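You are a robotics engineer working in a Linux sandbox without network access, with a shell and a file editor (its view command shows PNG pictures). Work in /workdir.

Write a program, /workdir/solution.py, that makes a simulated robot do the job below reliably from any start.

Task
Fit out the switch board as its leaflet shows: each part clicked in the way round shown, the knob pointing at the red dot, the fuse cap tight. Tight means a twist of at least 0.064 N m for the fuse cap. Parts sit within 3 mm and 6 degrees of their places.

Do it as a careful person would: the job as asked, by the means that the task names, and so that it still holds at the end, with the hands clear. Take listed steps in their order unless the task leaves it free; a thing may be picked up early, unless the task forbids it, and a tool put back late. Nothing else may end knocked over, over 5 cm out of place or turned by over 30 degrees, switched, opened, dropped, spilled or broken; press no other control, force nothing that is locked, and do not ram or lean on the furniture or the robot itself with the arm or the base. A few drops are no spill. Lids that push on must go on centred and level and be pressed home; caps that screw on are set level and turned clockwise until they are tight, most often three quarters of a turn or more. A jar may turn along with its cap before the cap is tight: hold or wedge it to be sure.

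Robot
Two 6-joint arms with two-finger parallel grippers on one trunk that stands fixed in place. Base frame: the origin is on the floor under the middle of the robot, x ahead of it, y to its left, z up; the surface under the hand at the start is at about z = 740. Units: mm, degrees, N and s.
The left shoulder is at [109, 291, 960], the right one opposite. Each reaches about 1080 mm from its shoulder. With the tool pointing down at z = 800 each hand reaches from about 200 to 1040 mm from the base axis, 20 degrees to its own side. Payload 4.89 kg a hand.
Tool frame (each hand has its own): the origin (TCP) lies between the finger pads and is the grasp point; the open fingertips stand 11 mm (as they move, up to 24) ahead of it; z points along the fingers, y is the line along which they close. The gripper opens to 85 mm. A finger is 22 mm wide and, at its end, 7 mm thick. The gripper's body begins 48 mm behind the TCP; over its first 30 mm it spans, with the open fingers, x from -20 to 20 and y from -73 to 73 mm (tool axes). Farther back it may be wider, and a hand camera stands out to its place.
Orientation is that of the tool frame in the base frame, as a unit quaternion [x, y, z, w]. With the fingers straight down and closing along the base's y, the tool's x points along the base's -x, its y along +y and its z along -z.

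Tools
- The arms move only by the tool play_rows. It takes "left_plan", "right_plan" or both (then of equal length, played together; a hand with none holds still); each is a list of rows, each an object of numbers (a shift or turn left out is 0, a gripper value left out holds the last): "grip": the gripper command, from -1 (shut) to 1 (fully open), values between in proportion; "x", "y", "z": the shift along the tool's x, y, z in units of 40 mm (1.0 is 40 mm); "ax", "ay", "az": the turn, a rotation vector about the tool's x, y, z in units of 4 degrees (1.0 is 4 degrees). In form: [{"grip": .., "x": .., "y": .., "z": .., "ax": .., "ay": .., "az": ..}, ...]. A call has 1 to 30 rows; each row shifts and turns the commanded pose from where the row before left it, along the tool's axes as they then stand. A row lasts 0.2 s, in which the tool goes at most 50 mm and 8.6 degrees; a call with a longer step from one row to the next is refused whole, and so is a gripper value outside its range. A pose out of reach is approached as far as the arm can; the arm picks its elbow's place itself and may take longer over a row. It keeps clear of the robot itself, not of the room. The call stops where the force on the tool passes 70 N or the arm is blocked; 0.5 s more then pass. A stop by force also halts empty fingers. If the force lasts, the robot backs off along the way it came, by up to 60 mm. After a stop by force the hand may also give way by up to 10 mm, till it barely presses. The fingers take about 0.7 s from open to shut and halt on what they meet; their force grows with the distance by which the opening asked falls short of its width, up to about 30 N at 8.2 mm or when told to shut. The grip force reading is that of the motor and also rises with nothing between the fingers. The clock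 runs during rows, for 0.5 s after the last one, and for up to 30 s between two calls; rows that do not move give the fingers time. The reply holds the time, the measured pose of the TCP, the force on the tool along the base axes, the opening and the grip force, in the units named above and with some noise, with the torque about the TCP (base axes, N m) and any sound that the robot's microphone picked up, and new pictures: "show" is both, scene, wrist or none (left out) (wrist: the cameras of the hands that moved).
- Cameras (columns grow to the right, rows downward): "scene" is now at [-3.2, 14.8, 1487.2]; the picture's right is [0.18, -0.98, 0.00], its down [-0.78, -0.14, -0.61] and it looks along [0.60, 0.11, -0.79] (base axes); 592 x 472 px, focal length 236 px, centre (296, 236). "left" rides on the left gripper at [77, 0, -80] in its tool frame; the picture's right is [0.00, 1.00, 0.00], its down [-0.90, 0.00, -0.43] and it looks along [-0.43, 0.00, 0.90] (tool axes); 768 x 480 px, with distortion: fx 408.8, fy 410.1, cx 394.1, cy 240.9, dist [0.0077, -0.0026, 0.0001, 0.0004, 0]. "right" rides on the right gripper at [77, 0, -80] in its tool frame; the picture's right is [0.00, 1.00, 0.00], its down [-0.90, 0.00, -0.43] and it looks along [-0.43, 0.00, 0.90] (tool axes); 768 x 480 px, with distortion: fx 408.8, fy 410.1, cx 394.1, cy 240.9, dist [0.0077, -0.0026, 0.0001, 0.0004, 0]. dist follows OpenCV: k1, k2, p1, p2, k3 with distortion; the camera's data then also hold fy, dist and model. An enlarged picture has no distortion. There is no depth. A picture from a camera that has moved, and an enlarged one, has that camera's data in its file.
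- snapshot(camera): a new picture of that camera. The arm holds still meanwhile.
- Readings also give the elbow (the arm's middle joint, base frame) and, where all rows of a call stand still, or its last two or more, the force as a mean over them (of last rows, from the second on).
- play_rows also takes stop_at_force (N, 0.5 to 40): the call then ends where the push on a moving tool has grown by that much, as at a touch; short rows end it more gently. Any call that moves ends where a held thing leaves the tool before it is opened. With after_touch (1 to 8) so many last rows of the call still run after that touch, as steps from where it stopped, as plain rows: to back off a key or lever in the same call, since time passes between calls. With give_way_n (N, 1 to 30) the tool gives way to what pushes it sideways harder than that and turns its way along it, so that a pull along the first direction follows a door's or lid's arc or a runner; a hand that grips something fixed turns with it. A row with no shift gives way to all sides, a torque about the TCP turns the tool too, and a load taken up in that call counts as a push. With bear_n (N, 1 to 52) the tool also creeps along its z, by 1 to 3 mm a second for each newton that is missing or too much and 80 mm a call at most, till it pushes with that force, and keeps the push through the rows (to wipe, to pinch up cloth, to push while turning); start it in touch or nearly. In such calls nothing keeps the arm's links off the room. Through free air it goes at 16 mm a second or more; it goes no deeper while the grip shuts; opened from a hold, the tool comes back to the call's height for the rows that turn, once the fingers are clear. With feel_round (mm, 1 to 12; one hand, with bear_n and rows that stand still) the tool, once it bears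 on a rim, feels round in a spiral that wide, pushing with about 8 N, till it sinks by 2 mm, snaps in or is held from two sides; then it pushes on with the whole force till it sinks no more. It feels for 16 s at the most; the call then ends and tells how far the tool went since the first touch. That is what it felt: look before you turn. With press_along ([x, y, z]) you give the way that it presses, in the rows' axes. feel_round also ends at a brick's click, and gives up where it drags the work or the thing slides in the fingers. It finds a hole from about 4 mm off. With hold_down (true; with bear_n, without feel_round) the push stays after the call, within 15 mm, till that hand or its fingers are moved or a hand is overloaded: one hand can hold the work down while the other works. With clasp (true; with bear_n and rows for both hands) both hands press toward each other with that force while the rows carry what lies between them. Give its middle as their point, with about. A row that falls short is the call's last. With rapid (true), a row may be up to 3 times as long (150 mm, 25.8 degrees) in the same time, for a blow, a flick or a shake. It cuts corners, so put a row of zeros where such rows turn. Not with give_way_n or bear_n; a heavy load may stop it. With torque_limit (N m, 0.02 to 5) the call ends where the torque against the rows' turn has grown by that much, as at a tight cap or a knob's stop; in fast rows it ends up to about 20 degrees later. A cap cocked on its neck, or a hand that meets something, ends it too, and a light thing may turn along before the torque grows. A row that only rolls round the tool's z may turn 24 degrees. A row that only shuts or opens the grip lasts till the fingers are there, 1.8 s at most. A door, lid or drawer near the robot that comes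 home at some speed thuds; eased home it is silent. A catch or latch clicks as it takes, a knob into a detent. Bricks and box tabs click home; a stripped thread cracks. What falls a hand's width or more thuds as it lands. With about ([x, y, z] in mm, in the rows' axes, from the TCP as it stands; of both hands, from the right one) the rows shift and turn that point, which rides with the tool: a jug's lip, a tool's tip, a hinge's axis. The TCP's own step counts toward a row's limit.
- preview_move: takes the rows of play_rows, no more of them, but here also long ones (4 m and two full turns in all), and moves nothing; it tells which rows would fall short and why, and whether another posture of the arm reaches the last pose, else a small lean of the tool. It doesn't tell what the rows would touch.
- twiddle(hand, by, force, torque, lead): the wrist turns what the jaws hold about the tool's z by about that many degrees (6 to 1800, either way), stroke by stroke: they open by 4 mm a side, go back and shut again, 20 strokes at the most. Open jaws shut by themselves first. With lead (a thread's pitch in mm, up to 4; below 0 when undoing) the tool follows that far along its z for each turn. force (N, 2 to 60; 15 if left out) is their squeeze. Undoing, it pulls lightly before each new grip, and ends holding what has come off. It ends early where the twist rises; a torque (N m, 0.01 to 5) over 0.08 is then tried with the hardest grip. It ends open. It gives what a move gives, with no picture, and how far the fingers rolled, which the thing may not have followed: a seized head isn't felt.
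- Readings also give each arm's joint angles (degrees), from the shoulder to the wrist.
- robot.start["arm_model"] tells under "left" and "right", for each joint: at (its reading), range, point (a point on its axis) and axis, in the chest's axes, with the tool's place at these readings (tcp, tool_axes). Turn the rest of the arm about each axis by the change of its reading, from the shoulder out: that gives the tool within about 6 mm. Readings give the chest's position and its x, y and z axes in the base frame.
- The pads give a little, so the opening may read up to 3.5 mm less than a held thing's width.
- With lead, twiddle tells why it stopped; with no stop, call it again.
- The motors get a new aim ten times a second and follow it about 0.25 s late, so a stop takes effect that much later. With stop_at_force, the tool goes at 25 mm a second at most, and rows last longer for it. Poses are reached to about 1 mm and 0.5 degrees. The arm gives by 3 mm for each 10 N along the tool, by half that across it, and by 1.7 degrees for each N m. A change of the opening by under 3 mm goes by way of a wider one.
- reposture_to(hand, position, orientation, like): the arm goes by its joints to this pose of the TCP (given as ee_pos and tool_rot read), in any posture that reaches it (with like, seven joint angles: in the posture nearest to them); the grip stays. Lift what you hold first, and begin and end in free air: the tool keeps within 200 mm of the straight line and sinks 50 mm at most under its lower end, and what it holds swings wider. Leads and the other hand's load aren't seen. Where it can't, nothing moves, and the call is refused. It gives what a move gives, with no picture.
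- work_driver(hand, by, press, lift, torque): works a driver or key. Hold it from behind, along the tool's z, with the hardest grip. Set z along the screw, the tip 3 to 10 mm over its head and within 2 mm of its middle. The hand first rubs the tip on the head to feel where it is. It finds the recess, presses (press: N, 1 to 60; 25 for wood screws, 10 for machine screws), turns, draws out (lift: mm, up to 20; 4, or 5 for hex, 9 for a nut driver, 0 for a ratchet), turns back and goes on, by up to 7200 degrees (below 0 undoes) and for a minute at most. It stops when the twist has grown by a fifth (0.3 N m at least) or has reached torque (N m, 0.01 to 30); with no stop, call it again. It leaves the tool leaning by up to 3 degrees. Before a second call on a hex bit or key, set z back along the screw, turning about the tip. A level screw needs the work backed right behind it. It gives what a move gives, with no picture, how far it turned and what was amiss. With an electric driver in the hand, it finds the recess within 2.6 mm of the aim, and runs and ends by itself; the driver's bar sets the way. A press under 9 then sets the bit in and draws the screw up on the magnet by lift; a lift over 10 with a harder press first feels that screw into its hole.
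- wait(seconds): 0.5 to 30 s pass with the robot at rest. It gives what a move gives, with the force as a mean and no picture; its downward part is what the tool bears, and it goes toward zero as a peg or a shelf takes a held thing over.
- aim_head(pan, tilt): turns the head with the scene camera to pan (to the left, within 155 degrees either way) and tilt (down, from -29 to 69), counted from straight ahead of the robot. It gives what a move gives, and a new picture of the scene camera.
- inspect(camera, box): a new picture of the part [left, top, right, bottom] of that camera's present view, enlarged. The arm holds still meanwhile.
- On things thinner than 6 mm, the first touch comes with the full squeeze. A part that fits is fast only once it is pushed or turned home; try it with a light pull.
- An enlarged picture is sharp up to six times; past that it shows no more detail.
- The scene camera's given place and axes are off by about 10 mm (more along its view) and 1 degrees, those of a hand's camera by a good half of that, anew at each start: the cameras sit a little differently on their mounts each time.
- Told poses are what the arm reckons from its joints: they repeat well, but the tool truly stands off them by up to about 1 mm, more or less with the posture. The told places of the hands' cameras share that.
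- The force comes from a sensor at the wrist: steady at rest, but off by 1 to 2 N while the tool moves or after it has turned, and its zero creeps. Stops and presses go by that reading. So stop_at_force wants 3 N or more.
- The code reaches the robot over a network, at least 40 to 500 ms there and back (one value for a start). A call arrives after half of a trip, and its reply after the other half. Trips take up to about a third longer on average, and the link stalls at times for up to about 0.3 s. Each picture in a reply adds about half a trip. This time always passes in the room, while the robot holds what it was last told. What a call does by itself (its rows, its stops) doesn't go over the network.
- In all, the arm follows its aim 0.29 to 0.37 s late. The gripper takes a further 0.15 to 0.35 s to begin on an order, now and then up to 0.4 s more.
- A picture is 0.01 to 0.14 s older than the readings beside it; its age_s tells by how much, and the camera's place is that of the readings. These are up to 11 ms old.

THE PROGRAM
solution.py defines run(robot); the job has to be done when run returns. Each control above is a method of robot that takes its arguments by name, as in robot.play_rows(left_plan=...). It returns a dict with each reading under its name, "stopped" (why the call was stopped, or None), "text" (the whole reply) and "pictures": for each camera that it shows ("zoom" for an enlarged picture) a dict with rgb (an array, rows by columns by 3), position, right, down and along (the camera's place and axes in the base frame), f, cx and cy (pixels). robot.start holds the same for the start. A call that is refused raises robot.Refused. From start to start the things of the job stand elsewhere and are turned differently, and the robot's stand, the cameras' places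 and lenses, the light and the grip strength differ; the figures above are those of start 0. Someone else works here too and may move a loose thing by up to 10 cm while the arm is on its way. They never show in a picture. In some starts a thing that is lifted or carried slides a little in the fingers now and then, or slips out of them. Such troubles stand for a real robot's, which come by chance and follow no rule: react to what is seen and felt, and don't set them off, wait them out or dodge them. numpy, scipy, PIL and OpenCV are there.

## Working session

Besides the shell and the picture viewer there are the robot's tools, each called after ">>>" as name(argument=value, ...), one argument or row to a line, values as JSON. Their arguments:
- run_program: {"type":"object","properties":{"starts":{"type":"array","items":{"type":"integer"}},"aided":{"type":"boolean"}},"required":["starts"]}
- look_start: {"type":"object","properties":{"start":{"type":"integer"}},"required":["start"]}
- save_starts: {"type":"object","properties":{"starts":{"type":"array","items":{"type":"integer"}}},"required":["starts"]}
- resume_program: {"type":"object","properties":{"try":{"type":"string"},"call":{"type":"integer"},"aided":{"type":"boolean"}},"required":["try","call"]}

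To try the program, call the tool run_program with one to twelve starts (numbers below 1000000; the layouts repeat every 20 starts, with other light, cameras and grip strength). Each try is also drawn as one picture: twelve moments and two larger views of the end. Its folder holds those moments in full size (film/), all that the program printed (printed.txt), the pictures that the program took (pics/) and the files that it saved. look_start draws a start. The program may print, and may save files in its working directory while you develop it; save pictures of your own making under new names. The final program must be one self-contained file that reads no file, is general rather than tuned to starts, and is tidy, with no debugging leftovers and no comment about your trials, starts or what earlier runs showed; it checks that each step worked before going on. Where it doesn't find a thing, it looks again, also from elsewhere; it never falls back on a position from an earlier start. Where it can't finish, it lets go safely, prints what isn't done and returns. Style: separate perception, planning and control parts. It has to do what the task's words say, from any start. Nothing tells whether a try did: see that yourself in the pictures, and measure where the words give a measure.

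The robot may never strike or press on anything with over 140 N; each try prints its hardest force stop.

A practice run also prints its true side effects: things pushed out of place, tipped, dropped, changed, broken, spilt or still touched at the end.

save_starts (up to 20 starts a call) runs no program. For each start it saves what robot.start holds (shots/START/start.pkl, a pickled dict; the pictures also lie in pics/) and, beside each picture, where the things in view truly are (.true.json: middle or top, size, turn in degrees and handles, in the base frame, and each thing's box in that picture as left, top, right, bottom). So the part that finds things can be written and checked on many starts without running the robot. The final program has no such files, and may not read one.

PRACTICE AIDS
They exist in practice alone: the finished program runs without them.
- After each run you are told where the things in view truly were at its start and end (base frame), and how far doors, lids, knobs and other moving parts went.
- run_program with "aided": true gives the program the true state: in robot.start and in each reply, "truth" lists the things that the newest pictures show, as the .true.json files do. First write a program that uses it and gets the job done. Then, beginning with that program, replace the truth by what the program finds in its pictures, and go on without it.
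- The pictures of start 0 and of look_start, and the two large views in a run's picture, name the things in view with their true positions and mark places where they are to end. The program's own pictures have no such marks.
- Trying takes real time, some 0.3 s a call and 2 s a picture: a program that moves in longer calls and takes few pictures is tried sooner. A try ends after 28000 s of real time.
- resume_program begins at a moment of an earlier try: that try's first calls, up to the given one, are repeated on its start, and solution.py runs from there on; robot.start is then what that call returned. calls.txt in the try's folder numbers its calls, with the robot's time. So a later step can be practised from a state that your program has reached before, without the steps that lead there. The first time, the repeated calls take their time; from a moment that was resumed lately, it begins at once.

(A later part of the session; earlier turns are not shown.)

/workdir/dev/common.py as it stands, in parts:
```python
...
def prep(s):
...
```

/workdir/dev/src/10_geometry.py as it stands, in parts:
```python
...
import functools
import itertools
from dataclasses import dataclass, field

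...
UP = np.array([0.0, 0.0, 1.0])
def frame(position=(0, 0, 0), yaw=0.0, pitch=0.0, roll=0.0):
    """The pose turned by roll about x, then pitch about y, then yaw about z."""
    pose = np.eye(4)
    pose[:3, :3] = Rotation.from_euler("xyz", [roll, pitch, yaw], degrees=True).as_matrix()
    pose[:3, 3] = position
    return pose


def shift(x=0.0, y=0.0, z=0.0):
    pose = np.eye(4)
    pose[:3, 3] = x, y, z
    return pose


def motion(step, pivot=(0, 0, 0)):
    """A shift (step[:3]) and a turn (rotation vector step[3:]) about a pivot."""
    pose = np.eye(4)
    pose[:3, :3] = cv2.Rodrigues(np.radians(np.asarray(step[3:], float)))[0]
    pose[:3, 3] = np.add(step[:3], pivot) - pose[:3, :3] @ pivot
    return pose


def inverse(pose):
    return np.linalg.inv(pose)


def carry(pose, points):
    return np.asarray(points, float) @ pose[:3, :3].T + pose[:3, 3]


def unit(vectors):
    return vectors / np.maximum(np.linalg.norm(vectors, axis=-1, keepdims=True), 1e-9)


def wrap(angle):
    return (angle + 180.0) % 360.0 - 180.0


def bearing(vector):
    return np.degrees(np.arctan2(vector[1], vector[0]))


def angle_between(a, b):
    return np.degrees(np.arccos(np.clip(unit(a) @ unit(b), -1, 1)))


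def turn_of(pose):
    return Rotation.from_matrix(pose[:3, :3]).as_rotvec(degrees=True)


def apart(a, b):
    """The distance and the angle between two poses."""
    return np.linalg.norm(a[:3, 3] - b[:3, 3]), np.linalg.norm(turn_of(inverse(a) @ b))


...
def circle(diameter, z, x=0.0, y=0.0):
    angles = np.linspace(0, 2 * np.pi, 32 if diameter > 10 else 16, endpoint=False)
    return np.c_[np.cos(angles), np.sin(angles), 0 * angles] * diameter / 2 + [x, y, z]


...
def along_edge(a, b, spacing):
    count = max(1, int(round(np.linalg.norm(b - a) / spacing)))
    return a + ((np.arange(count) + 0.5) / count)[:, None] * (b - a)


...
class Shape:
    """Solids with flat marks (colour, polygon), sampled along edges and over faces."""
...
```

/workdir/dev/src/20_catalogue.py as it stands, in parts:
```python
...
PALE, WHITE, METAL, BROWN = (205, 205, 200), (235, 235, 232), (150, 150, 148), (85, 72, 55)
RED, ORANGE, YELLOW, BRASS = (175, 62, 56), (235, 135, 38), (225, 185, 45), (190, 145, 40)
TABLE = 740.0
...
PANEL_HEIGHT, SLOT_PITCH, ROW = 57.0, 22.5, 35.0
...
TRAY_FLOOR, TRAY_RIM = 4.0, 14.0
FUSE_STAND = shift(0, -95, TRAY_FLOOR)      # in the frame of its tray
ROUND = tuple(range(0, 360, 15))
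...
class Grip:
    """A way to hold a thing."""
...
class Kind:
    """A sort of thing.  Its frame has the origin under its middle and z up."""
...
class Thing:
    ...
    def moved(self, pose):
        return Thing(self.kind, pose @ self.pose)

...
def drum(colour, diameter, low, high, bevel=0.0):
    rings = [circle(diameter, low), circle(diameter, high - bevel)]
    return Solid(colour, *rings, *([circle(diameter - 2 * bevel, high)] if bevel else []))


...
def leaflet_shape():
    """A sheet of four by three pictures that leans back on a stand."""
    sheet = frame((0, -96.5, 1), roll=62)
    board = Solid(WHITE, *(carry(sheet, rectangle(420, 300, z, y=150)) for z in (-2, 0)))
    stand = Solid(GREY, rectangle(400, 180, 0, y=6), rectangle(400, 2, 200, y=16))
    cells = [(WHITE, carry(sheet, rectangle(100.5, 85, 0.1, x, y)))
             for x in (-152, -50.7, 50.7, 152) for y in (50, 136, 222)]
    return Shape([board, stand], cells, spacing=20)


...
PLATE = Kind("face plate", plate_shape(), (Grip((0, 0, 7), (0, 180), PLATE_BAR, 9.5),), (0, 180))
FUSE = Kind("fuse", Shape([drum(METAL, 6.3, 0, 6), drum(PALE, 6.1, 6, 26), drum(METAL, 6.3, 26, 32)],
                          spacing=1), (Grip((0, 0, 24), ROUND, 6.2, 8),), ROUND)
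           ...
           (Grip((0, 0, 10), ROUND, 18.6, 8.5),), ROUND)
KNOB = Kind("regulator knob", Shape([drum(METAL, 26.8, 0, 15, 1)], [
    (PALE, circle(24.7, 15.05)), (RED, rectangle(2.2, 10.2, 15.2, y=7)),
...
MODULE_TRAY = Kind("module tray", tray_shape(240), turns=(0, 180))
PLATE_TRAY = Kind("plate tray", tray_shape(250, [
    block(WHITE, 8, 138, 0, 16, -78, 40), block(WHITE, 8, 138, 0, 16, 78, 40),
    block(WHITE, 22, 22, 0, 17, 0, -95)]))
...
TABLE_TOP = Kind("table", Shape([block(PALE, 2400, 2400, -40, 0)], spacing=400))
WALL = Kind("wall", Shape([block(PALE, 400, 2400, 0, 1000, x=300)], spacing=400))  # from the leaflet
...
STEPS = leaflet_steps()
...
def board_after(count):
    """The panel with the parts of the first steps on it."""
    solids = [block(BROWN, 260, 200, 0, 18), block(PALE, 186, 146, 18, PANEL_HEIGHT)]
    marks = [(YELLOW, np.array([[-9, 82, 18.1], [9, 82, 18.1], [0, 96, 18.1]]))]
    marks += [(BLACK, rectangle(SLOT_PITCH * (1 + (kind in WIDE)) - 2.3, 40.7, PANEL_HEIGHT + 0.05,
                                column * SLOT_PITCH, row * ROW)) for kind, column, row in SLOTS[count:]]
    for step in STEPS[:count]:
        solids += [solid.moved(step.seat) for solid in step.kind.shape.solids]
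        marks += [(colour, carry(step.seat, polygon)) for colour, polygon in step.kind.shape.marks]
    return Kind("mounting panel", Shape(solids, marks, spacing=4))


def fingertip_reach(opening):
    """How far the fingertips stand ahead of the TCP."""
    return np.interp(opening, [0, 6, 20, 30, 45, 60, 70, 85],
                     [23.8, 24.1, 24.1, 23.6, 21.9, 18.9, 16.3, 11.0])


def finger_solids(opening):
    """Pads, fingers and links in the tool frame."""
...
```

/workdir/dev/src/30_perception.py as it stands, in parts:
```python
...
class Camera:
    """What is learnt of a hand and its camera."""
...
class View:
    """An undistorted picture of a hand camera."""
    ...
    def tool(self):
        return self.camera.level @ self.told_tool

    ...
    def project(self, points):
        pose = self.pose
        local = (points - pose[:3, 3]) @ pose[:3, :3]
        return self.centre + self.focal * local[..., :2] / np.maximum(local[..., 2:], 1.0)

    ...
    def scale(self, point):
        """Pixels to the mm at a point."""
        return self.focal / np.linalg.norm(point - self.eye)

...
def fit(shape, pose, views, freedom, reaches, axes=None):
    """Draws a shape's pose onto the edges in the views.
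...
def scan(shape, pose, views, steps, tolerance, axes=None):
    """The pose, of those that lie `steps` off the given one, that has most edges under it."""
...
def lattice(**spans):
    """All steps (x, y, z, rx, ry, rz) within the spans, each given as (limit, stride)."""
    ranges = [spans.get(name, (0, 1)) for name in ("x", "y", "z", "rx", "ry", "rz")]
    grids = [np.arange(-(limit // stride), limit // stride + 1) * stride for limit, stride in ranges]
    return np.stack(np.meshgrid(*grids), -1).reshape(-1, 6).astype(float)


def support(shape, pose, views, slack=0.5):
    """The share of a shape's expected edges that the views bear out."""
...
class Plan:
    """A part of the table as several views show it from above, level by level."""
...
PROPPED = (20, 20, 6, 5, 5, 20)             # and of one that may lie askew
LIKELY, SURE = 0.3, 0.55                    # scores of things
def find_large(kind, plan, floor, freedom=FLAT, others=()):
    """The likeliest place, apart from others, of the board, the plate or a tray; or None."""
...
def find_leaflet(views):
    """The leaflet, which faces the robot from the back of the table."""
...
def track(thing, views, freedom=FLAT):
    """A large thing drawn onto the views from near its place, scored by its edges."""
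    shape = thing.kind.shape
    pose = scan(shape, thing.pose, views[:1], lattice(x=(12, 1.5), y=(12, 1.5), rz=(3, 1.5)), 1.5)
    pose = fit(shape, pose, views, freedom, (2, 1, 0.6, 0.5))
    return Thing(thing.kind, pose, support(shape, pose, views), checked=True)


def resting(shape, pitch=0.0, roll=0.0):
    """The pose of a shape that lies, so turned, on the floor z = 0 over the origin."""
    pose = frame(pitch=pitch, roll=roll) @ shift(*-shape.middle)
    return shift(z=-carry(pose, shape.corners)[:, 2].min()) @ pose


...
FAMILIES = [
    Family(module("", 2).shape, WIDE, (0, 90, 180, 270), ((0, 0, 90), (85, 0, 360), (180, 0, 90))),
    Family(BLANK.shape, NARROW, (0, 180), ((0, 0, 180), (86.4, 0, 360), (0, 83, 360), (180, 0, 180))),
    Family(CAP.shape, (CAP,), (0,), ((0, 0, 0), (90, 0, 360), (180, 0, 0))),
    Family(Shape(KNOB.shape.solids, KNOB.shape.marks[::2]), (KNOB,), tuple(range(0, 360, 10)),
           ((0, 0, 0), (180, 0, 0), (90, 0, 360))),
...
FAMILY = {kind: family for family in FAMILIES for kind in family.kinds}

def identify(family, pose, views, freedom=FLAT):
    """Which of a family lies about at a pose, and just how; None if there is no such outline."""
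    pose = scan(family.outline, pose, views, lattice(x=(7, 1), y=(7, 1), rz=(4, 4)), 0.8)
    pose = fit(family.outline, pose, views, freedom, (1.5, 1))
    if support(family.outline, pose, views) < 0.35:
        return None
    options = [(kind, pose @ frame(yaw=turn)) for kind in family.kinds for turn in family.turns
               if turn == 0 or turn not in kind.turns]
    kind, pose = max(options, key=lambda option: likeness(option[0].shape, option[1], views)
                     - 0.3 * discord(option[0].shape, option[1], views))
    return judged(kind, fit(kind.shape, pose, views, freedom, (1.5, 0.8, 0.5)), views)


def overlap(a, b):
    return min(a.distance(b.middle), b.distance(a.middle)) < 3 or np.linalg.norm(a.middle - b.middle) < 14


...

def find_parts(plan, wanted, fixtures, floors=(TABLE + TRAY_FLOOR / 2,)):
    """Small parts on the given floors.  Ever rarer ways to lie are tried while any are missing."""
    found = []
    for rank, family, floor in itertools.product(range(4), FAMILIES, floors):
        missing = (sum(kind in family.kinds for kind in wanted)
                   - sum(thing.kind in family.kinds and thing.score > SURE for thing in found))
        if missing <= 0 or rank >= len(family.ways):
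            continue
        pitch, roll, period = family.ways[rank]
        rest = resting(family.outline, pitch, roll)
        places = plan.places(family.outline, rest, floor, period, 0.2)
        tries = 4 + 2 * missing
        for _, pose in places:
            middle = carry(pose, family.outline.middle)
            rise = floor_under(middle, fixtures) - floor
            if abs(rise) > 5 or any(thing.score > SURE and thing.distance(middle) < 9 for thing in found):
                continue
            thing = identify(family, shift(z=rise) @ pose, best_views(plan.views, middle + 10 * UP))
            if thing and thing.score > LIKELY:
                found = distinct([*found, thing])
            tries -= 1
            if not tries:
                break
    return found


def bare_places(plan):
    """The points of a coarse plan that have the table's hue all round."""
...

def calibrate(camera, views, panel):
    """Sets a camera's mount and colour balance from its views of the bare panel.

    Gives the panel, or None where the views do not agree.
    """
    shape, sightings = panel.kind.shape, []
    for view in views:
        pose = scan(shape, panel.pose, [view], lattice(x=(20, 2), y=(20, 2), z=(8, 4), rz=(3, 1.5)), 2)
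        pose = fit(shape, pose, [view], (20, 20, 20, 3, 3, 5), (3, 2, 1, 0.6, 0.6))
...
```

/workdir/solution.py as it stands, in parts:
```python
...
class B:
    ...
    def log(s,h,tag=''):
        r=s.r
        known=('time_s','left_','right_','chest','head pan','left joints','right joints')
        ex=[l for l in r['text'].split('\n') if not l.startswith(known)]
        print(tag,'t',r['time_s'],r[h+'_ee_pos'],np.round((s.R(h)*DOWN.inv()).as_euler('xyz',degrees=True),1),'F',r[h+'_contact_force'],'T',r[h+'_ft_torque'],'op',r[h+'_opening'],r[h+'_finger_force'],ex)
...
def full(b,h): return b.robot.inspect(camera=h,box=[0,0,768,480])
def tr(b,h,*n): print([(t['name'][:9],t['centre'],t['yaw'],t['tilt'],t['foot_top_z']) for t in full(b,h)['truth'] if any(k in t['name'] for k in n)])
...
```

```bash
cd /workdir && python3 - <<'E'
p='/workdir/dev/src/20_catalogue.py'; s=open(p).read()
a=s.index('FUSE = Kind('); b=s.index('KNOB = Kind(')
s=s[:a]+'''FUSE = Kind("fuse", Shape([drum(METAL, 6.3, 0, 6), drum(PALE, 6.1, 6, 26), drum(METAL, 6.3, 26, 32, 0.5)],
                          [(METAL, circle(5.3, 32.05))], spacing=1),
            (Grip((0, 0, 24), ROUND, 6.2, 8),), ROUND)
CAP = Kind("fuse cap", Shape([drum(YELLOW, 18.5, 0, 18.2, 1)], [
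    (YELLOW, circle(16.5, 18.25)), (BROWN, circle(12.6, -0.05)[::-1])]),
    (Grip((0, 0, 10), ROUND, 18.5, 8.5),), ROUND)
'''+s[b:]
open(p,'w').write(s)
p='/workdir/dev/src/30_perception.py'; s=open(p).read()
s=s.replace('''def overlap(a, b):''','''def find_in_hand(load, view):
    """A held thing, given and returned in the tool frame, as it may have slid between the pads."""
    shape, axes = load.kind.shape, view.tool @ shift(z=14)
    pose = scan(shape, view.tool @ load.pose, [view], lattice(x=(1, 1), z=(10, 1)), 0.5, axes)
    pose = fit(shape, pose, [view], (0.5, 0.3, 3, 0.5, 2, 0.5), (1.5, 0.8, 0.5), axes)
    return Thing(load.kind, inverse(view.tool) @ pose, support(shape, pose, [view]))


def overlap(a, b):''')
s+='''

class Scene:
    """What is believed to stand where."""

    def __init__(self):
        self.board = self.leaflet = None
        self.trays, self.parts, self.bare = [], [], []

    @property
    def area(self):
        """Two corners of the part of the table where things may lie."""
        x, y = self.leaflet.pose[:2, 3]
        return np.array([x - 660, y - 650]), np.array([x + 100, y + 650])

    @property
    def fixtures(self):
        plates = [part for part in self.parts if part.kind is PLATE]
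        return [thing for thing in (self.board, self.leaflet, *self.trays, *plates) if thing]

    def obstacles(self, but=None):
        room = [Thing(TABLE_TOP, shift(z=TABLE))]
        if self.leaflet:
            room += [self.leaflet, Thing(WALL, shift(*self.leaflet.pose[:3, 3]))]
        return [thing for thing in (*room, self.board, *self.trays, *self.parts) if thing and thing is not but]

    def find_trays(self, views):
        plan = Plan(views, *self.area, 3)
        plates = [find_large(PLATE, plan, TABLE + 16, PROPPED, [self.board])]
        self.parts = [plate for plate in plates if plate and plate.score > LIKELY]
        for view in views:
            view.covers = self.fixtures
        first = find_large(MODULE_TRAY, plan, TABLE, others=[self.board, *self.parts])
        second = first and find_large(PLATE_TRAY, plan, TABLE, others=[self.board, first])
        self.trays = [tray for tray in (first, second) if tray and tray.score > LIKELY]
        self.bare = bare_places(Plan(views, *self.area, 20))

    def find_parts(self, views, wanted, low, high, floors=(TABLE + TRAY_FLOOR / 2,)):
        """Replaces the loose parts between two corners by those that the views show."""
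        low, high = np.maximum(low, self.area[0]), np.minimum(high, self.area[1])
        found = []
        if PLATE in wanted:
            plan = Plan(views, low - 130, high + 130, 3)
            found += [find_large(PLATE, plan, TABLE + 16, PROPPED)]
        found = [thing for thing in found if thing and thing.score > LIKELY]
        fixtures = [thing for thing in self.fixtures if not (found and thing.kind is PLATE)] + found
        for view in views:
            view.covers = fixtures
        found += find_parts(Plan(views, low, high, 1.5), [k for k in wanted if k is not FUSE], fixtures, floors)
        if FUSE in wanted:
            found += [Thing(FUSE, tray.pose @ FUSE_STAND, SURE) for tray in self.trays if tray.kind is PLATE_TRAY]
        elsewhere = [part for part in self.parts if not any(overlap(part, thing) for thing in found)
                     and ((part.middle[:2] < low + 25) | (part.middle[:2] > high - 25)).any()]
        self.parts = found + elsewhere
'''
open(p,'w').write(s)
E
cat > dev/src/40_planning.py <<'E'
# =============================================================================
# Planning
# =============================================================================

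LEFT, RIGHT = 1, -1
DOWN = frame(pitch=180)
EYE = np.array([77.0, 0.0, -80.0])          # the hand camera, in the tool frame
GAZE = unit(np.array([-0.55, 0.0, 0.835]))  # the middle of what it sees past the fingers
TRAVEL_HEIGHT = TABLE + 102                 # clear of everything but the leaflet
HOVER = 45.0                                # how far back from a grasp the hand takes its last look
RELEASE = 7.0                               # how much the fingers open to let go


def hand_pose(position, yaw=0.0, pitch=0.0):
    return frame(position, yaw, pitch) @ DOWN


def looking_at(point, yaw=0.0, pitch=0.0, distance=0.0):
    """The tool's pose that has a point in the middle of the view."""
    return hand_pose(point, yaw, pitch) @ shift(*(-EYE - distance * GAZE))


def rest_pose(side):
    return hand_pose((450, side * 520, TABLE + 260))


def survey_poses(side, turn):
    """Poses from which a hand sees its half of the table; they differ from turn to turn."""
    across, yaw = ((0, 0), (60, 25), (-60, -25))[turn % 3]
    return [looking_at((x, side * 280 + y + across, TABLE + 410), yaw, pitch)
            for x, y, pitch in ((610, 160, 17), (760, 110, 0), (720, 0, 17), (500, -20, 17), (390, 90, 17))]


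class Posture:
    """How an arm stands, elbow up, when it holds its tool at a pose."""

    def __init__(self, side, tool):
        shoulder, wrist = np.array([60, side * 420, 960]), carry(tool, (0, 0, -242))
        span = np.linalg.norm((wrist - shoulder)[:2])
        self.heading = bearing(wrist - shoulder) + side * np.degrees(np.arcsin(min(1, 133.9 / span)))
        ahead = np.array([np.cos(np.radians(self.heading)), np.sin(np.radians(self.heading)), 0])
        across = np.cross(UP, ahead)
        link = unit(np.cross(tool[:3, 2], across))
        inner = wrist - 100 * link
        self.roll = bearing([-link @ tool[:3, 0], -link @ tool[:3, 1]])
        self.joints = np.array([wrist, inner, inner + side * 65 * across, inner + side * 130 * across])
        self.spare = min(817 - np.linalg.norm(inner + side * 133.9 * across - shoulder),
                         (inner - shoulder) @ ahead - 115)

    @property
    def easy(self):
        return self.spare > 10 and abs(self.roll) < 168


@functools.lru_cache(maxsize=None)
def hand_hull(opening):
    """Balls (x, y, z, radius) that cover the fingers, the gripper and its camera."""
    balls = [(80, y, -100, 25) for y in (-10, 10)] + [(-42, 0, z, 25) for z in (-98, -115)]
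    balls += [(0, 0, z, 45) for z in (-115, -150, -185)] + [(0, y, -72, 27) for y in range(-50, 51, 25)]
    for solid, spacing in zip(finger_solids(opening), itertools.cycle((3.5, 4, 9, 12))):
        back, front = solid.rings
        ring = np.vstack([front, *(along_edge(a, b, spacing) for a, b in zip(front, np.roll(front, 1, 0)))])
        for z in np.arange(front[0, 2], back[0, 2], -1.5 * spacing):
            balls += [(x, y, z, 0) for x, y, _ in ring]
    return np.array(balls, float)


def swept_balls(side, tool, opening, load=None):
    """The centres and radii of balls round the wrist, the hand and what it holds."""
    balls = hand_hull(round(opening))
    if load:
        balls = np.vstack([balls, np.pad(carry(load.pose, load.kind.shape.points[::8]), ((0, 0), (0, 1)))])
    joints = Posture(side, tool).joints
    return np.vstack([carry(tool, balls[:, :3]), joints]), np.r_[balls[:, 3], np.full(len(joints), 65)]


def clearance(centres, radii, things, enough=20.0):
    """The least gap between some balls and the things, as far as it is under `enough`."""
    least = enough
    for thing in things:
        near = np.linalg.norm(centres - thing.middle, axis=1) < thing.kind.shape.radius + radii + least
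        if near.any():
            least = min(least, (thing.distance(centres[near]) - radii[near]).min())
    return least


def raised(side, tool, opening, load=None, extra=0.0):
    """A pose lifted until the hand and its load are at the height of travel."""
    centres, radii = swept_balls(side, tool, opening, load)
    return shift(z=max(0, TRAVEL_HEIGHT + extra - (centres[:, 2] - radii).min())) @ tool


def straight_way(side, start, goal, stride):
    """Poses, a row apart, on a straight line; the tool rolls the way that its joint allows."""
    ends = []
    for pose in (start, goal):
        lean = unit(np.cross(-UP, pose[:3, 2])) * angle_between(-UP, pose[:3, 2])
        posture = Posture(side, pose)
        about = posture.heading + posture.roll
        yaw = bearing(-(motion(np.r_[0, 0, 0, -lean]) @ pose)[:3, 0])
        ends.append(np.r_[pose[:3, 3], lean, about + wrap(yaw - about)])
    change = ends[1] - ends[0]
    count = int(max(np.linalg.norm(change[:3]) / stride, (np.linalg.norm(change[3:6]) + abs(change[6])) / 8)) + 1
    return [motion(x[:6]) @ frame(yaw=x[6]) @ DOWN for x in np.linspace(*ends, count + 1)[1:]]


def plan_route(side, start, goal, opening, load, obstacles):
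    """Poses that lead up, across and down to a goal, round the leaflet; None if there is no way."""
    for extra, back in sorted(itertools.product((0, 50, 120, 200), (0, 120, 240)), key=sum):
        stops = [raised(side, pose, opening, load, extra) for pose in (start, goal)]
        if back:
            limit = max(stop[0, 3] for stop in stops) - back
            stops[1:1] = [shift(x=min(0, limit - stop[0, 3])) @ stop for stop in stops]
        across = [pose for a, b in zip(stops, stops[1:]) for pose in straight_way(side, a, b, 45)]
        gaps = [clearance(*swept_balls(side, pose, opening, load), obstacles) for pose in (stops[0], *across)]
        if min(gaps) >= min(12, gaps[0], gaps[-1]) - 1 and all(Posture(side, pose).spare > 0 for pose in across):
            up, down = (straight_way(side, a, b, 35) if apart(a, b)[0] > 0 else []
                        for a, b in ((start, stops[0]), (stops[-1], goal)))
            return up + across + down
    return None


def viewpoints(side, point, distance, obstacles):
    """Up to three poses, well apart, from which a hand sees a point."""
    poses = []
    heading = Posture(side, hand_pose(point)).heading / 2
    for yaw, pitch in ((-70, 20), (0, -12), (70, 20)):
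        options = [looking_at(point, heading + yaw * share, pitch - lean, distance)
                   for lean in (0, 12, 24) for share in (1, 0.6)]
        poses += [pose for pose in options if Posture(side, pose).easy
                  and clearance(*swept_balls(side, pose, 85), obstacles, 30) >= 30][:1]
    return poses


@functools.lru_cache(maxsize=None)
def grasps(kind):
    """All ways to hold a kind of thing: costs, widths, and the tool's poses in its frame."""
    costs, widths, holds = [], [], []
    for grip in kind.grips:
        offsets = [(0.35 * (shallow + abs(aside)),
                    shift(aside, 0, grip.depth - shallow - fingertip_reach(grip.width)))
                   for shallow in (0, 3, 6, 8) for aside in (0, 4, -4, 8, -8)]
        for yaw, pitch in itertools.product(grip.yaws, range(-180, 180, 15)):
            hold = hand_pose(grip.point, yaw, pitch)
            costs += [grip.cost + cost for cost, _ in offsets]
            holds += [hold @ offset for _, offset in offsets]
            widths += [grip.width] * len(offsets)
    return np.array(costs), np.array(widths), np.array(holds)


def leaning_cost(ups):
    """The cost of a tool's lean, from where "up" lies in its own axes."""
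    tilt = np.degrees(np.arccos(np.clip(-ups[..., 2], -1, 1)))
    return np.where(tilt < 65, tilt / 15 + (tilt / 30) ** 2 + 8 * np.abs(ups[..., 1]), np.inf)


def rolling_cost(a, b):
    return abs(a.roll - b.roll) / 250 + max(0, abs(b.roll) - 130) / 60


def crowding_cost(side, tool, openings, obstacles):
    """The cost of working at a pose with the fingers between two openings; infinite if it can't be."""
    hover = tool @ shift(z=-HOVER)
    if not all(Posture(side, pose).easy for pose in (tool, hover, raised(side, hover, openings[1], extra=20))):
        return np.inf
    balls = [swept_balls(side, tool, openings[0]), swept_balls(side, tool, openings[1]),
             swept_balls(side, hover, openings[1])]
    centres, radii = map(np.concatenate, zip(*balls))
    if clearance(centres, radii, obstacles, 1) < 0.6:
        return np.inf
    return 0.8 * (4 - clearance(centres + 2.5 * UP, radii, obstacles, 4))


@dataclass
class Transfer:
    """How a hand takes a thing, and where it will stand when the thing is at its goal."""
    cost: float
    side: int
    width: float
    opening: float
    pick: np.ndarray
    place: np.ndarray


def plan_placing(side, tool, hold, width, goals, obstacles, bound=np.inf):
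    """The cost and the tool's pose for the easiest of some goals of a held thing."""
    places = goals @ hold
    costs = leaning_cost(places[:, 2, :3]) + np.linalg.norm(places[:, :3, 0] - tool[:3, 0], axis=1) / 50
    distances = np.linalg.norm(places[:, :3, 3] - tool[:3, 3], axis=1)
    costs += (distances - distances.min()) / 500
    best, start = (np.inf, None), Posture(side, tool)
    for i in np.argsort(costs)[:150]:
        cost = costs[i] + rolling_cost(start, Posture(side, places[i])) if costs[i] < bound else np.inf
        if cost < bound - 0.1:
            cost += crowding_cost(side, places[i], (width, width + RELEASE), obstacles)
            if cost < bound:
                best, bound = (cost, places[i]), cost
    return best


def plan_transfer(thing, goals, hands, obstacles):
    """The easiest way for a hand, of {side: pose}, to bring a thing to one of the goals; or None."""
    costs, widths, holds = grasps(thing.kind)
    picks = thing.pose @ holds
    costs = costs + leaning_cost(picks[:, 2, :3])
    ups = np.unique(goals[:, 2, :3].round(2), axis=0)
    placing = leaning_cost(ups @ holds[:, :3, :3]).min(1)
    starts = {side: Posture(side, pose) for side, pose in hands.items()}
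    ways = {side: np.linalg.norm(pose[:3, 3] - thing.middle) / 300 for side, pose in hands.items()}
    best, bound, failures = None, 20.0, 0
    for i, side in itertools.product(np.argsort(costs + placing)[:1500], sorted(hands, key=ways.get)):
        if costs[i] + placing[i] > bound - 0.1 or failures > 60:
            break
        cost = costs[i] + ways[side] - min(ways.values()) + rolling_cost(starts[side], Posture(side, picks[i]))
        for room, price in ((12, 0), (6, 0.7)):
            if cost + price + placing[i] > bound - 0.1:
                continue
            total = cost + price + crowding_cost(side, picks[i], (widths[i], widths[i] + room), obstacles)
            if total + placing[i] < bound:
                rest, place = plan_placing(side, picks[i], holds[i], widths[i], goals, obstacles, bound - total)
                if place is None:
                    failures += 1
                else:
                    bound = total + rest
                    best = Transfer(bound, side, widths[i], widths[i] + room, picks[i], place)
    return best


def seats(step, board, height):
    """The poses, all alike, of a step's part at a height above its seat."""
    return np.array([board.pose @ step.seat @ frame((0, 0, height), turn) for turn in step.kind.turns])


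def resting_places(kind, scene, pitch=0.0):
    """Poses in which a thing may be put down on roomy places of the bare table."""
    spots, things = [], [thing for thing in scene.obstacles() if thing.kind is not TABLE_TOP]
    points = np.array([point for point in scene.bare if point[0] > scene.area[0][0] + 70
                       and any(Posture(side, hand_pose(point + 100 * UP)).spare > 60 for side in (LEFT, RIGHT))])
    room = np.min([thing.distance(points + 8 * UP) for thing in things], axis=0)
    merit = np.minimum(room - kind.shape.radius, 60) - np.abs(points[:, 1]) / 10
    for i in np.argsort(-merit):
        if room[i] > kind.shape.radius + 10 and all(np.linalg.norm(points[i] - spot) > 50 for spot in spots):
            spots.append(points[i])
    spins = kind.grips[0].yaws if pitch else (0,)
    rest = resting(kind.shape, pitch)
    return np.array([frame(spot, yaw) @ rest @ frame(yaw=spin)
                     for spot in spots[:10] for yaw in range(0, 360, 30) for spin in spins])
E
cat > dev/src/50_control.py <<'E'
# =============================================================================
# Control
# =============================================================================

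WIDE_OPEN = 85.0


class Setback(Exception):
    """Something did not go as planned, and calls for a new look."""


class Arm:
    """An arm with its gripper and its camera."""

    def __init__(self, robot, side, sounds):
        self.robot, self.side, self.sounds = robot, side, sounds
        self.name = "left" if side == LEFT else "right"
        self.camera = Camera()
        self.reply = robot.start
        self.load = None        # what it holds, in the tool frame
        self.width = 0.0        # and how wide that is
        picture = robot.start["pictures"][self.name]
        self.first_view = View(picture, self.camera, self.told, self.opening)

    @property
    def told(self):
        pose = shift(*self.reply[f"{self.name}_ee_pos"])
        pose[:3, :3] = Rotation.from_quat(self.reply[f"{self.name}_tool_rot"]).as_matrix()
        return pose

    @property
    def pose(self):
        return self.camera.level @ self.told

    @property
    def opening(self):
        return self.reply[f"{self.name}_opening"]

    @property
    def fingertips(self):
        return carry(self.pose, (0, 0, fingertip_reach(self.opening)))

    @property
    def held(self):
        return self.load and self.load.moved(self.pose)

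    def note(self, reply):
        self.reply = reply
        for line in reply["text"].splitlines():
            if line.startswith("heard"):
                self.sounds += re.findall("snap|pop|crack", line)
        if self.load and self.opening < self.width - 4:
            name, self.load = self.load.kind.name, None
            raise Setback(f"the {name} slipped out of the fingers")

    def play(self, rows, **options):
        """Plays rows; gives the reason why they were stopped, or None."""
        for first in range(0, len(rows), 30):
            self.note(self.robot.play_rows(**{f"{self.name}_plan": rows[first:first + 30]}, **options))
            if self.reply["stopped"]:
                break
        return self.reply["stopped"]

    def rows(self, poses):
        rows = []
        for before, after in zip([self.pose, *poses], poses):
            step = inverse(before) @ after
            values = np.r_[step[:3, 3] / 40, turn_of(step) / 4]
            rows.append(dict(zip(("x", "y", "z", "ax", "ay", "az"), values.tolist())))
        return rows

    def follow(self, poses, opening=None):
        """Goes through free air; tells whether it got to the end."""
        rows = self.rows(poses) + [{}]
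        if opening is not None:
            rows[len(rows) // 3]["grip"] = grip_command(opening)
        stopped = self.play(rows)
        if stopped and "left the tool" not in stopped:
            raise Setback(f"the {self.name} arm was {stopped}")
        return not stopped

    def move(self, goal, stride=20.0):
        """Goes straight to a pose that is near."""
        for _ in range(3):
            if self.follow(straight_way(self.side, self.pose, goal, stride)):
                return
        raise Setback(f"the {self.name} arm keeps stopping")

    def feel(self, goal, force, stride=2.5):
        """Goes toward a pose until it meets a force; tells whether it met one."""
        poses = straight_way(self.side, self.pose, goal, stride)
        return bool(self.play(self.rows(poses), stop_at_force=force))

    def back_off(self, distance):
        self.move(self.pose @ shift(z=-distance))

    def open_to(self, opening):
        self.play([{"grip": grip_command(opening)}])

    def grasp(self, thing, width):
        """Shuts the fingers on a thing, which they centre and square between them."""
        self.open_to(0)
        if abs(self.opening - width) > 2.5:
            raise Setback(f"the fingers shut to {self.opening} mm on the {thing.kind.name}")
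        self.load, self.width = thing, self.opening

    def release(self):
        self.load = None
        self.open_to(self.opening + RELEASE)

    def twist(self):
        """The torque on the tool about its own z, as the mean of some readings."""
        torques = []
        for _ in range(3):
            self.note(self.robot.wait(seconds=0.5))
            torques.append(self.reply[f"{self.name}_ft_torque"] @ self.pose[:3, 2])
        return np.mean(torques)

    def look(self, thing=None):
        """A view of everything ahead, or enlarged round a thing."""
        first = self.first_view
        size, middle = first.size, first.size / 2
        if thing:
            point = carry(first.tool @ inverse(self.pose), thing.middle)
            zoom = np.clip(size[1] / first.scale(point) / (2 * thing.kind.shape.radius + 30), 1, 4)
            size = size / zoom
            middle = np.clip(first.project(point), size / 2, first.size - size / 2)
        box = np.round(np.r_[middle - size / 2, middle + size / 2]).astype(int).tolist()
        picture = self.robot.inspect(camera=self.name, box=box)["pictures"]["zoom"]
        return View(picture, self.camera, self.told, self.opening)


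def grip_command(opening):
    return float(np.clip(2 * opening / WIDE_OPEN - 1, -1, 1))
E
cat > dev/src/60_job.py <<'E'
# =============================================================================
# The job
# =============================================================================

TIGHT = 0.064       # N m


class Job:
    def __init__(self, robot):
        self.robot, self.sounds = robot, []
        self.arms = {side: Arm(robot, side, self.sounds) for side in (RIGHT, LEFT)}
        self.scene = Scene()
        self.done = 0           # how many of the steps
        self.surveys = 0
        self.doubts = []        # places where a closer look found nothing

    # ---- moving and looking

    def travel(self, arm, goal, opening=None):
        for _ in range(3):
            route = plan_route(arm.side, arm.pose, goal, arm.opening if opening is None else opening,
                               arm.load, self.scene.obstacles())
            if route is None:
                break
            if arm.follow(route, opening) and apart(arm.pose, goal)[0] < 12:
                if opening is not None and abs(arm.opening - opening) > 2:
                    arm.open_to(opening)
                return
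        raise Setback(f"the {arm.name} arm finds no way")

    def rest(self, arm):
        if apart(arm.pose, rest_pose(arm.side))[0] > 30:
            self.travel(arm, rest_pose(arm.side), None if arm.load else WIDE_OPEN)

    def go(self, arm, goal, opening=None):
        """Brings a hand to a pose, with the other one out of its way."""
        self.rest(self.arms[-arm.side])
        self.travel(arm, goal, opening)

    def look(self, arm, thing=None):
        view = arm.look(thing)
        view.covers = self.scene.fixtures + ([arm.held] if arm.load else [])
        return view

    def look_from(self, arm, poses):
        views = []
        for pose in poses:
            self.go(arm, pose, None if arm.load else WIDE_OPEN)
            views.append(self.look(arm))
        return views

    def survey(self):
        self.surveys += 1
        return [view for arm in self.arms.values()
                for view in self.look_from(arm, survey_poses(arm.side, self.surveys - 1))]

    def calibrate(self, arm):
        """Learns a hand's errors from views of the bare panel and a touch on it."""
        scene = self.scene
        top = carry(scene.board.pose, (0, 0, PANEL_HEIGHT))
        views = self.look_from(arm, viewpoints(arm.side, top, 220, scene.obstacles()))
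        panel = calibrate(arm.camera, views, scene.board)
        if panel:
            touch = hand_pose(carry(panel.pose, (0, 0, PANEL_HEIGHT + fingertip_reach(0))),
                              bearing(-arm.pose[:3, 0]))
            self.go(arm, shift(z=22) @ touch, 0)
            if arm.feel(shift(z=-15) @ touch, 5):
                arm.camera.level = shift(z=TABLE + PANEL_HEIGHT - arm.fingertips[2]) @ arm.camera.level
            panel = calibrate(arm.camera, views, panel)
        if not panel:
            raise Setback("the mounting panel is not to be seen")
        scene.board = panel

    def get_bearings(self):
        scene, views = self.scene, self.survey()
        scene.leaflet = find_leaflet(views)
        scene.board = find_large(board_after(0), Plan(views, *scene.area, 4), TABLE)
        if not scene.board:
            raise Setback("the mounting panel is not to be seen")
        for side in (LEFT, RIGHT):
            self.calibrate(self.arms[side])
        scene.leaflet = find_leaflet(views)
        scene.find_trays(views)
        scene.find_parts(views, self.wanted, *scene.area)

    # ---- finding and taking parts

    @property
    def wanted(self):
        return [step.kind for step in STEPS[self.done:]]

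    def search_near(self, point):
        """Looks anew at the surroundings of a point."""
        point = np.r_[point[:2], TABLE + 20]
        arm = min(self.arms.values(), key=lambda arm: np.linalg.norm(arm.pose[:3, 3] - point))
        views = self.look_from(arm, viewpoints(arm.side, point, 330, self.scene.obstacles()))
        self.scene.find_parts(views, self.wanted, point[:2] - 170, point[:2] + 170)

    def likeliest(self, kind):
        """The loose part that is most likely of a kind, or None."""
        parts = [part for part in self.scene.parts if part.kind is kind or (
            FAMILY.get(part.kind) is FAMILY.get(kind) and (part.tilt > 20 or not part.checked))]

        def merit(part):
            spare = sum(other.kind is part.kind for other in parts) > self.wanted.count(part.kind)
            doubts = sum(np.linalg.norm(part.middle - place) < 12 for place in self.doubts)
            return (min(part.score, 0.7) - 0.25 * doubts - np.linalg.norm(part.middle - self.scene.board.middle) / 1e4
                    - (0.05 if part.tilt > 20 else 0 if part.kind is kind else 0.3 if spare else 0.6))

        return max((part for part in parts if merit(part) > 0.2), key=merit, default=None)

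    def examine(self, arm, part):
        """A part as a close look shows it."""
        view = self.look(arm, part)
        if part.kind is PLATE:
            seen = track(part, [view], PROPPED)
        else:
            seen = identify(FAMILY[part.kind], part.pose, [view])
        self.scene.parts.remove(part)
        if not seen or seen.score < LIKELY:
            self.doubts.append(part.middle)
            raise Setback(f"the {part.kind.name} is not where it was seen")
        seen.checked = True
        self.scene.parts.append(seen)
        return seen

    def plan(self, part, step):
        """How to bring a part to its seat, or else to a better place; and whether it is the seat."""
        hands = {side: arm.pose for side, arm in self.arms.items()}
        obstacles = self.scene.obstacles(but=part)
        if part.tilt < 20 or part.kind in (FUSE, PLATE):
            transfer = plan_transfer(part, seats(step, self.scene.board, step.caught), hands, obstacles)
            if transfer:
                return transfer, True
        for pitch in (0, 88):
            transfer = plan_transfer(part, resting_places(part.kind, self.scene, pitch), hands, obstacles)
            if transfer:
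                return transfer, False
        self.doubts.append(part.middle)
        raise Setback(f"the fingers cannot get at the {part.kind.name}")

    def fetch(self, step):
        """Takes a step's part in hand; gives the arm and its pose at the seat."""
        for _ in range(12):
            part = self.likeliest(step.kind)
            if not part:
                self.scene.find_parts(self.survey(), self.wanted, *self.scene.area)
                part = self.likeliest(step.kind)
            if not part:
                break
            transfer, _ = self.plan(part, step)
            arm = self.arms[transfer.side]
            self.go(arm, transfer.pick @ shift(z=-HOVER), transfer.opening)
            part = self.examine(arm, part)
            if part.kind is not step.kind and part.tilt < 20:
                continue
            transfer, direct = self.plan(part, step)
            distance, angle = apart(self.arms[transfer.side].pose, transfer.pick @ shift(z=-HOVER))
            if distance > 15 or angle > 20:
                continue
            self.take(arm, part, transfer)
            if direct:
                return arm, transfer.place
            self.put_down(arm, transfer.place)
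        raise Setback(f"no {step.kind.name} is to be found")

    def take(self, arm, part, transfer):
        if abs(arm.opening - transfer.opening) > 2:
            arm.open_to(transfer.opening)
        arm.move(transfer.pick @ shift(z=-28))
        for _ in range(2):
            if not arm.feel(transfer.pick, 5, stride=4):
                break
        miss = inverse(arm.pose) @ transfer.pick
        if miss[2, 3] > 2.5:
            raise Setback(f"the fingers met something on their way to the {part.kind.name}")
        arm.grasp(part.moved(shift(miss[0, 3], 0, miss[2, 3]) @ inverse(transfer.pick)), transfer.width)
        self.scene.parts.remove(part)
        arm.move(shift(z=24) @ arm.pose, stride=10)

    def put_down(self, arm, place):
        self.go(arm, shift(z=18) @ place)
        arm.feel(shift(z=-4) @ place, 4)
        self.scene.parts.append(Thing(arm.load.kind, place @ arm.load.pose))
        arm.release()
        arm.back_off(HOVER)

    # ---- fitting parts

    def aim(self, arm, step):
        """The tool's pose that brings the held part onto its seat, from a look at both."""
        wide = self.look(arm)
        close = wide if step.kind is PLATE else self.look(arm, arm.held)
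        load = find_in_hand(arm.load, close)
        if load.score > LIKELY:
            arm.load = load
        wide.covers = close.covers = [arm.held]
        board = track(self.scene.board, [wide, close])
        if board.score < LIKELY:
            raise Setback("the mounting panel is not where it was seen")
        self.scene.board = board
        goals = seats(step, board, 0) @ inverse(arm.load.pose)
        return min(goals, key=lambda goal: apart(goal, arm.pose)[1])

    def set_in(self, arm, step, place):
        """Leads the held part into its seat as far as it goes lightly, and lets go."""
        above = step.mouth + 16
        self.go(arm, shift(z=above - step.caught) @ place)
        for _ in range(3):
            goal = self.aim(arm, step)
            arm.move(shift(z=step.mouth + 8) @ goal)
            arm.move(shift(z=step.mouth + 2.5) @ goal)
            for force in (6, 10):
                arm.feel(shift(z=-3) @ goal, force)
                if arm.pose[2, 3] - goal[2, 3] < step.caught:
                    arm.release()
                    return
            arm.move(shift(z=above) @ goal)
        raise Setback(f"the {step.kind.name} does not go in")

    def press_home(self, arm, step):
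        """Presses on a part with the fingertips; gives how far it stands above its seat."""
        face = self.scene.board.pose @ step.seat @ shift(z=step.face + fingertip_reach(step.straddle))
        turns = (0, 180) if step.straddle or step.kind is PLATE else ROUND
        goals = [face @ frame(yaw=turn) @ DOWN for turn in turns]
        goal = min(goals, key=lambda goal: (not Posture(arm.side, goal).easy, apart(goal, arm.pose)[1]))
        above = shift(z=step.caught + 6) @ goal
        arm.back_off(max(0.0, above[2, 3] - arm.pose[2, 3]))
        if max(apart(arm.pose, above)) > 10:
            self.go(arm, above, step.straddle)
        arm.open_to(step.straddle)
        arm.move(shift(z=-3) @ above)
        for force in (step.force, 1.5 * step.force):
            arm.feel(shift(z=-force / 2.2) @ goal, force)
            proud = arm.pose[2, 3] - goal[2, 3]
            if proud < 0.7:
                break
        arm.move(above)
        return proud

    def tighten(self, arm, step):
        """Screws the cap on until it holds a twist well over what is asked."""
        cap = self.scene.board.pose @ step.seat
        grip = hand_pose(carry(cap, (0, 0, 7.5 + fingertip_reach(18.5))), bearing(-arm.pose[:3, 0]))
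        arm.open_to(28)
        for _ in range(4):
            arm.move(shift(z=6) @ grip)
            arm.move(grip)
            arm.open_to(0)
            arm.note(self.robot.twiddle(hand=arm.name, by=720, force=20, torque=2 * TIGHT, lead=2))
            grip[:3, :3] = hand_pose((0, 0, 0), bearing(-arm.pose[:3, 0]) + 12)[:3, :3]
            grip[2, 3] = cap[2, 3] + 5 + fingertip_reach(18.5)
            arm.move(grip)
            arm.open_to(0)
            slack = arm.twist()
            arm.play([{"az": 0.4}] * 5, torque_limit=2 * TIGHT)
            twist = slack - arm.twist()
            arm.release()
            if twist > 1.3 * TIGHT:
                arm.back_off(25)
                return
        raise Setback("the fuse cap does not get tight")

    def fit_part(self, step):
        arm, place = self.fetch(step)
        self.set_in(arm, step, place)
        if abs(self.press_home(arm, step)) > 1.5:
            raise Setback(f"the {step.kind.name} does not sit in its place")
        if step.kind is CAP:
            self.tighten(arm, step)

    def recover(self):
        arm = min(self.arms.values(), key=lambda arm: arm.pose[2, 3])
        point = arm.fingertips
        if arm.load:
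            goals = resting_places(arm.load.kind, self.scene)
            _, place = plan_placing(arm.side, arm.pose, inverse(arm.load.pose), arm.width, goals, self.scene.obstacles())
            self.put_down(arm, place)
        else:
            arm.release()
        self.search_near(point)

    def carry_out(self):
        self.get_bearings()
        for step in STEPS:
            for attempt in range(4):
                try:
                    self.fit_part(step)
                    break
                except Setback:
                    if attempt == 3:
                        raise
                    self.recover()
            self.done += 1
            self.scene.board = Thing(board_after(self.done), self.scene.board.pose)
        for arm in self.arms.values():
            self.rest(arm)


def run(robot):
    job = Job(robot)
    try:
        job.carry_out()
    except Setback as setback:
        print("not done:", job.done, setback)
E
sed -i 's/^import itertools$/import itertools\nimport re/; s/from dataclasses import dataclass, field/from dataclasses import dataclass/' dev/src/10_geometry.py
cat > dev/debug.py <<'E'


# ---- development logging
import pickle as _pk, time as _time, io as _io, traceback as _tb
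np.set_printoptions(precision=1,suppress=True,linewidth=250)
_G={'t':0,'n':0,'truth':[],'views':0,'depth':0,'rec':0}
_LOG=open('log.txt','w')
def _log(*a): print(f"{_G['n']:4d} {_G['t']:6.1f}",*a,file=_LOG,flush=True)
def _d(x):
    if isinstance(x,Thing): return f'<{x.kind.name} {x.pose[:3,3].round(1)} y{bearing(x.pose[:3,1])-90:.1f} t{x.tilt:.1f} s{x.score:.2f}>'
    if isinstance(x,np.ndarray) and x.shape==(4,4): return f'[{x[:3,3].round(1)} y{wrap(bearing(x[:3,1])-90):.1f} t{angle_between(x[:3,2],-UP):.1f}]'
    if isinstance(x,Transfer): return f'T(c{x.cost:.1f} s{x.side} w{x.width} o{x.opening} {_d(x.pick)} {_d(x.place)})'
    if isinstance(x,(list,tuple)): return '('+' '.join(map(_d,x))+')'
    if isinstance(x,View): return f'v{getattr(x,"idx","?")}'
    if isinstance(x,Arm): return x.name[0].upper()
    if isinstance(x,Step): return x.kind.name
    if isinstance(x,Kind): return x.name
    if isinstance(x,float): return f'{x:.2f}'
    if isinstance(x,(int,str,bool,type(None),np.ndarray)): return str(x)
    return ''
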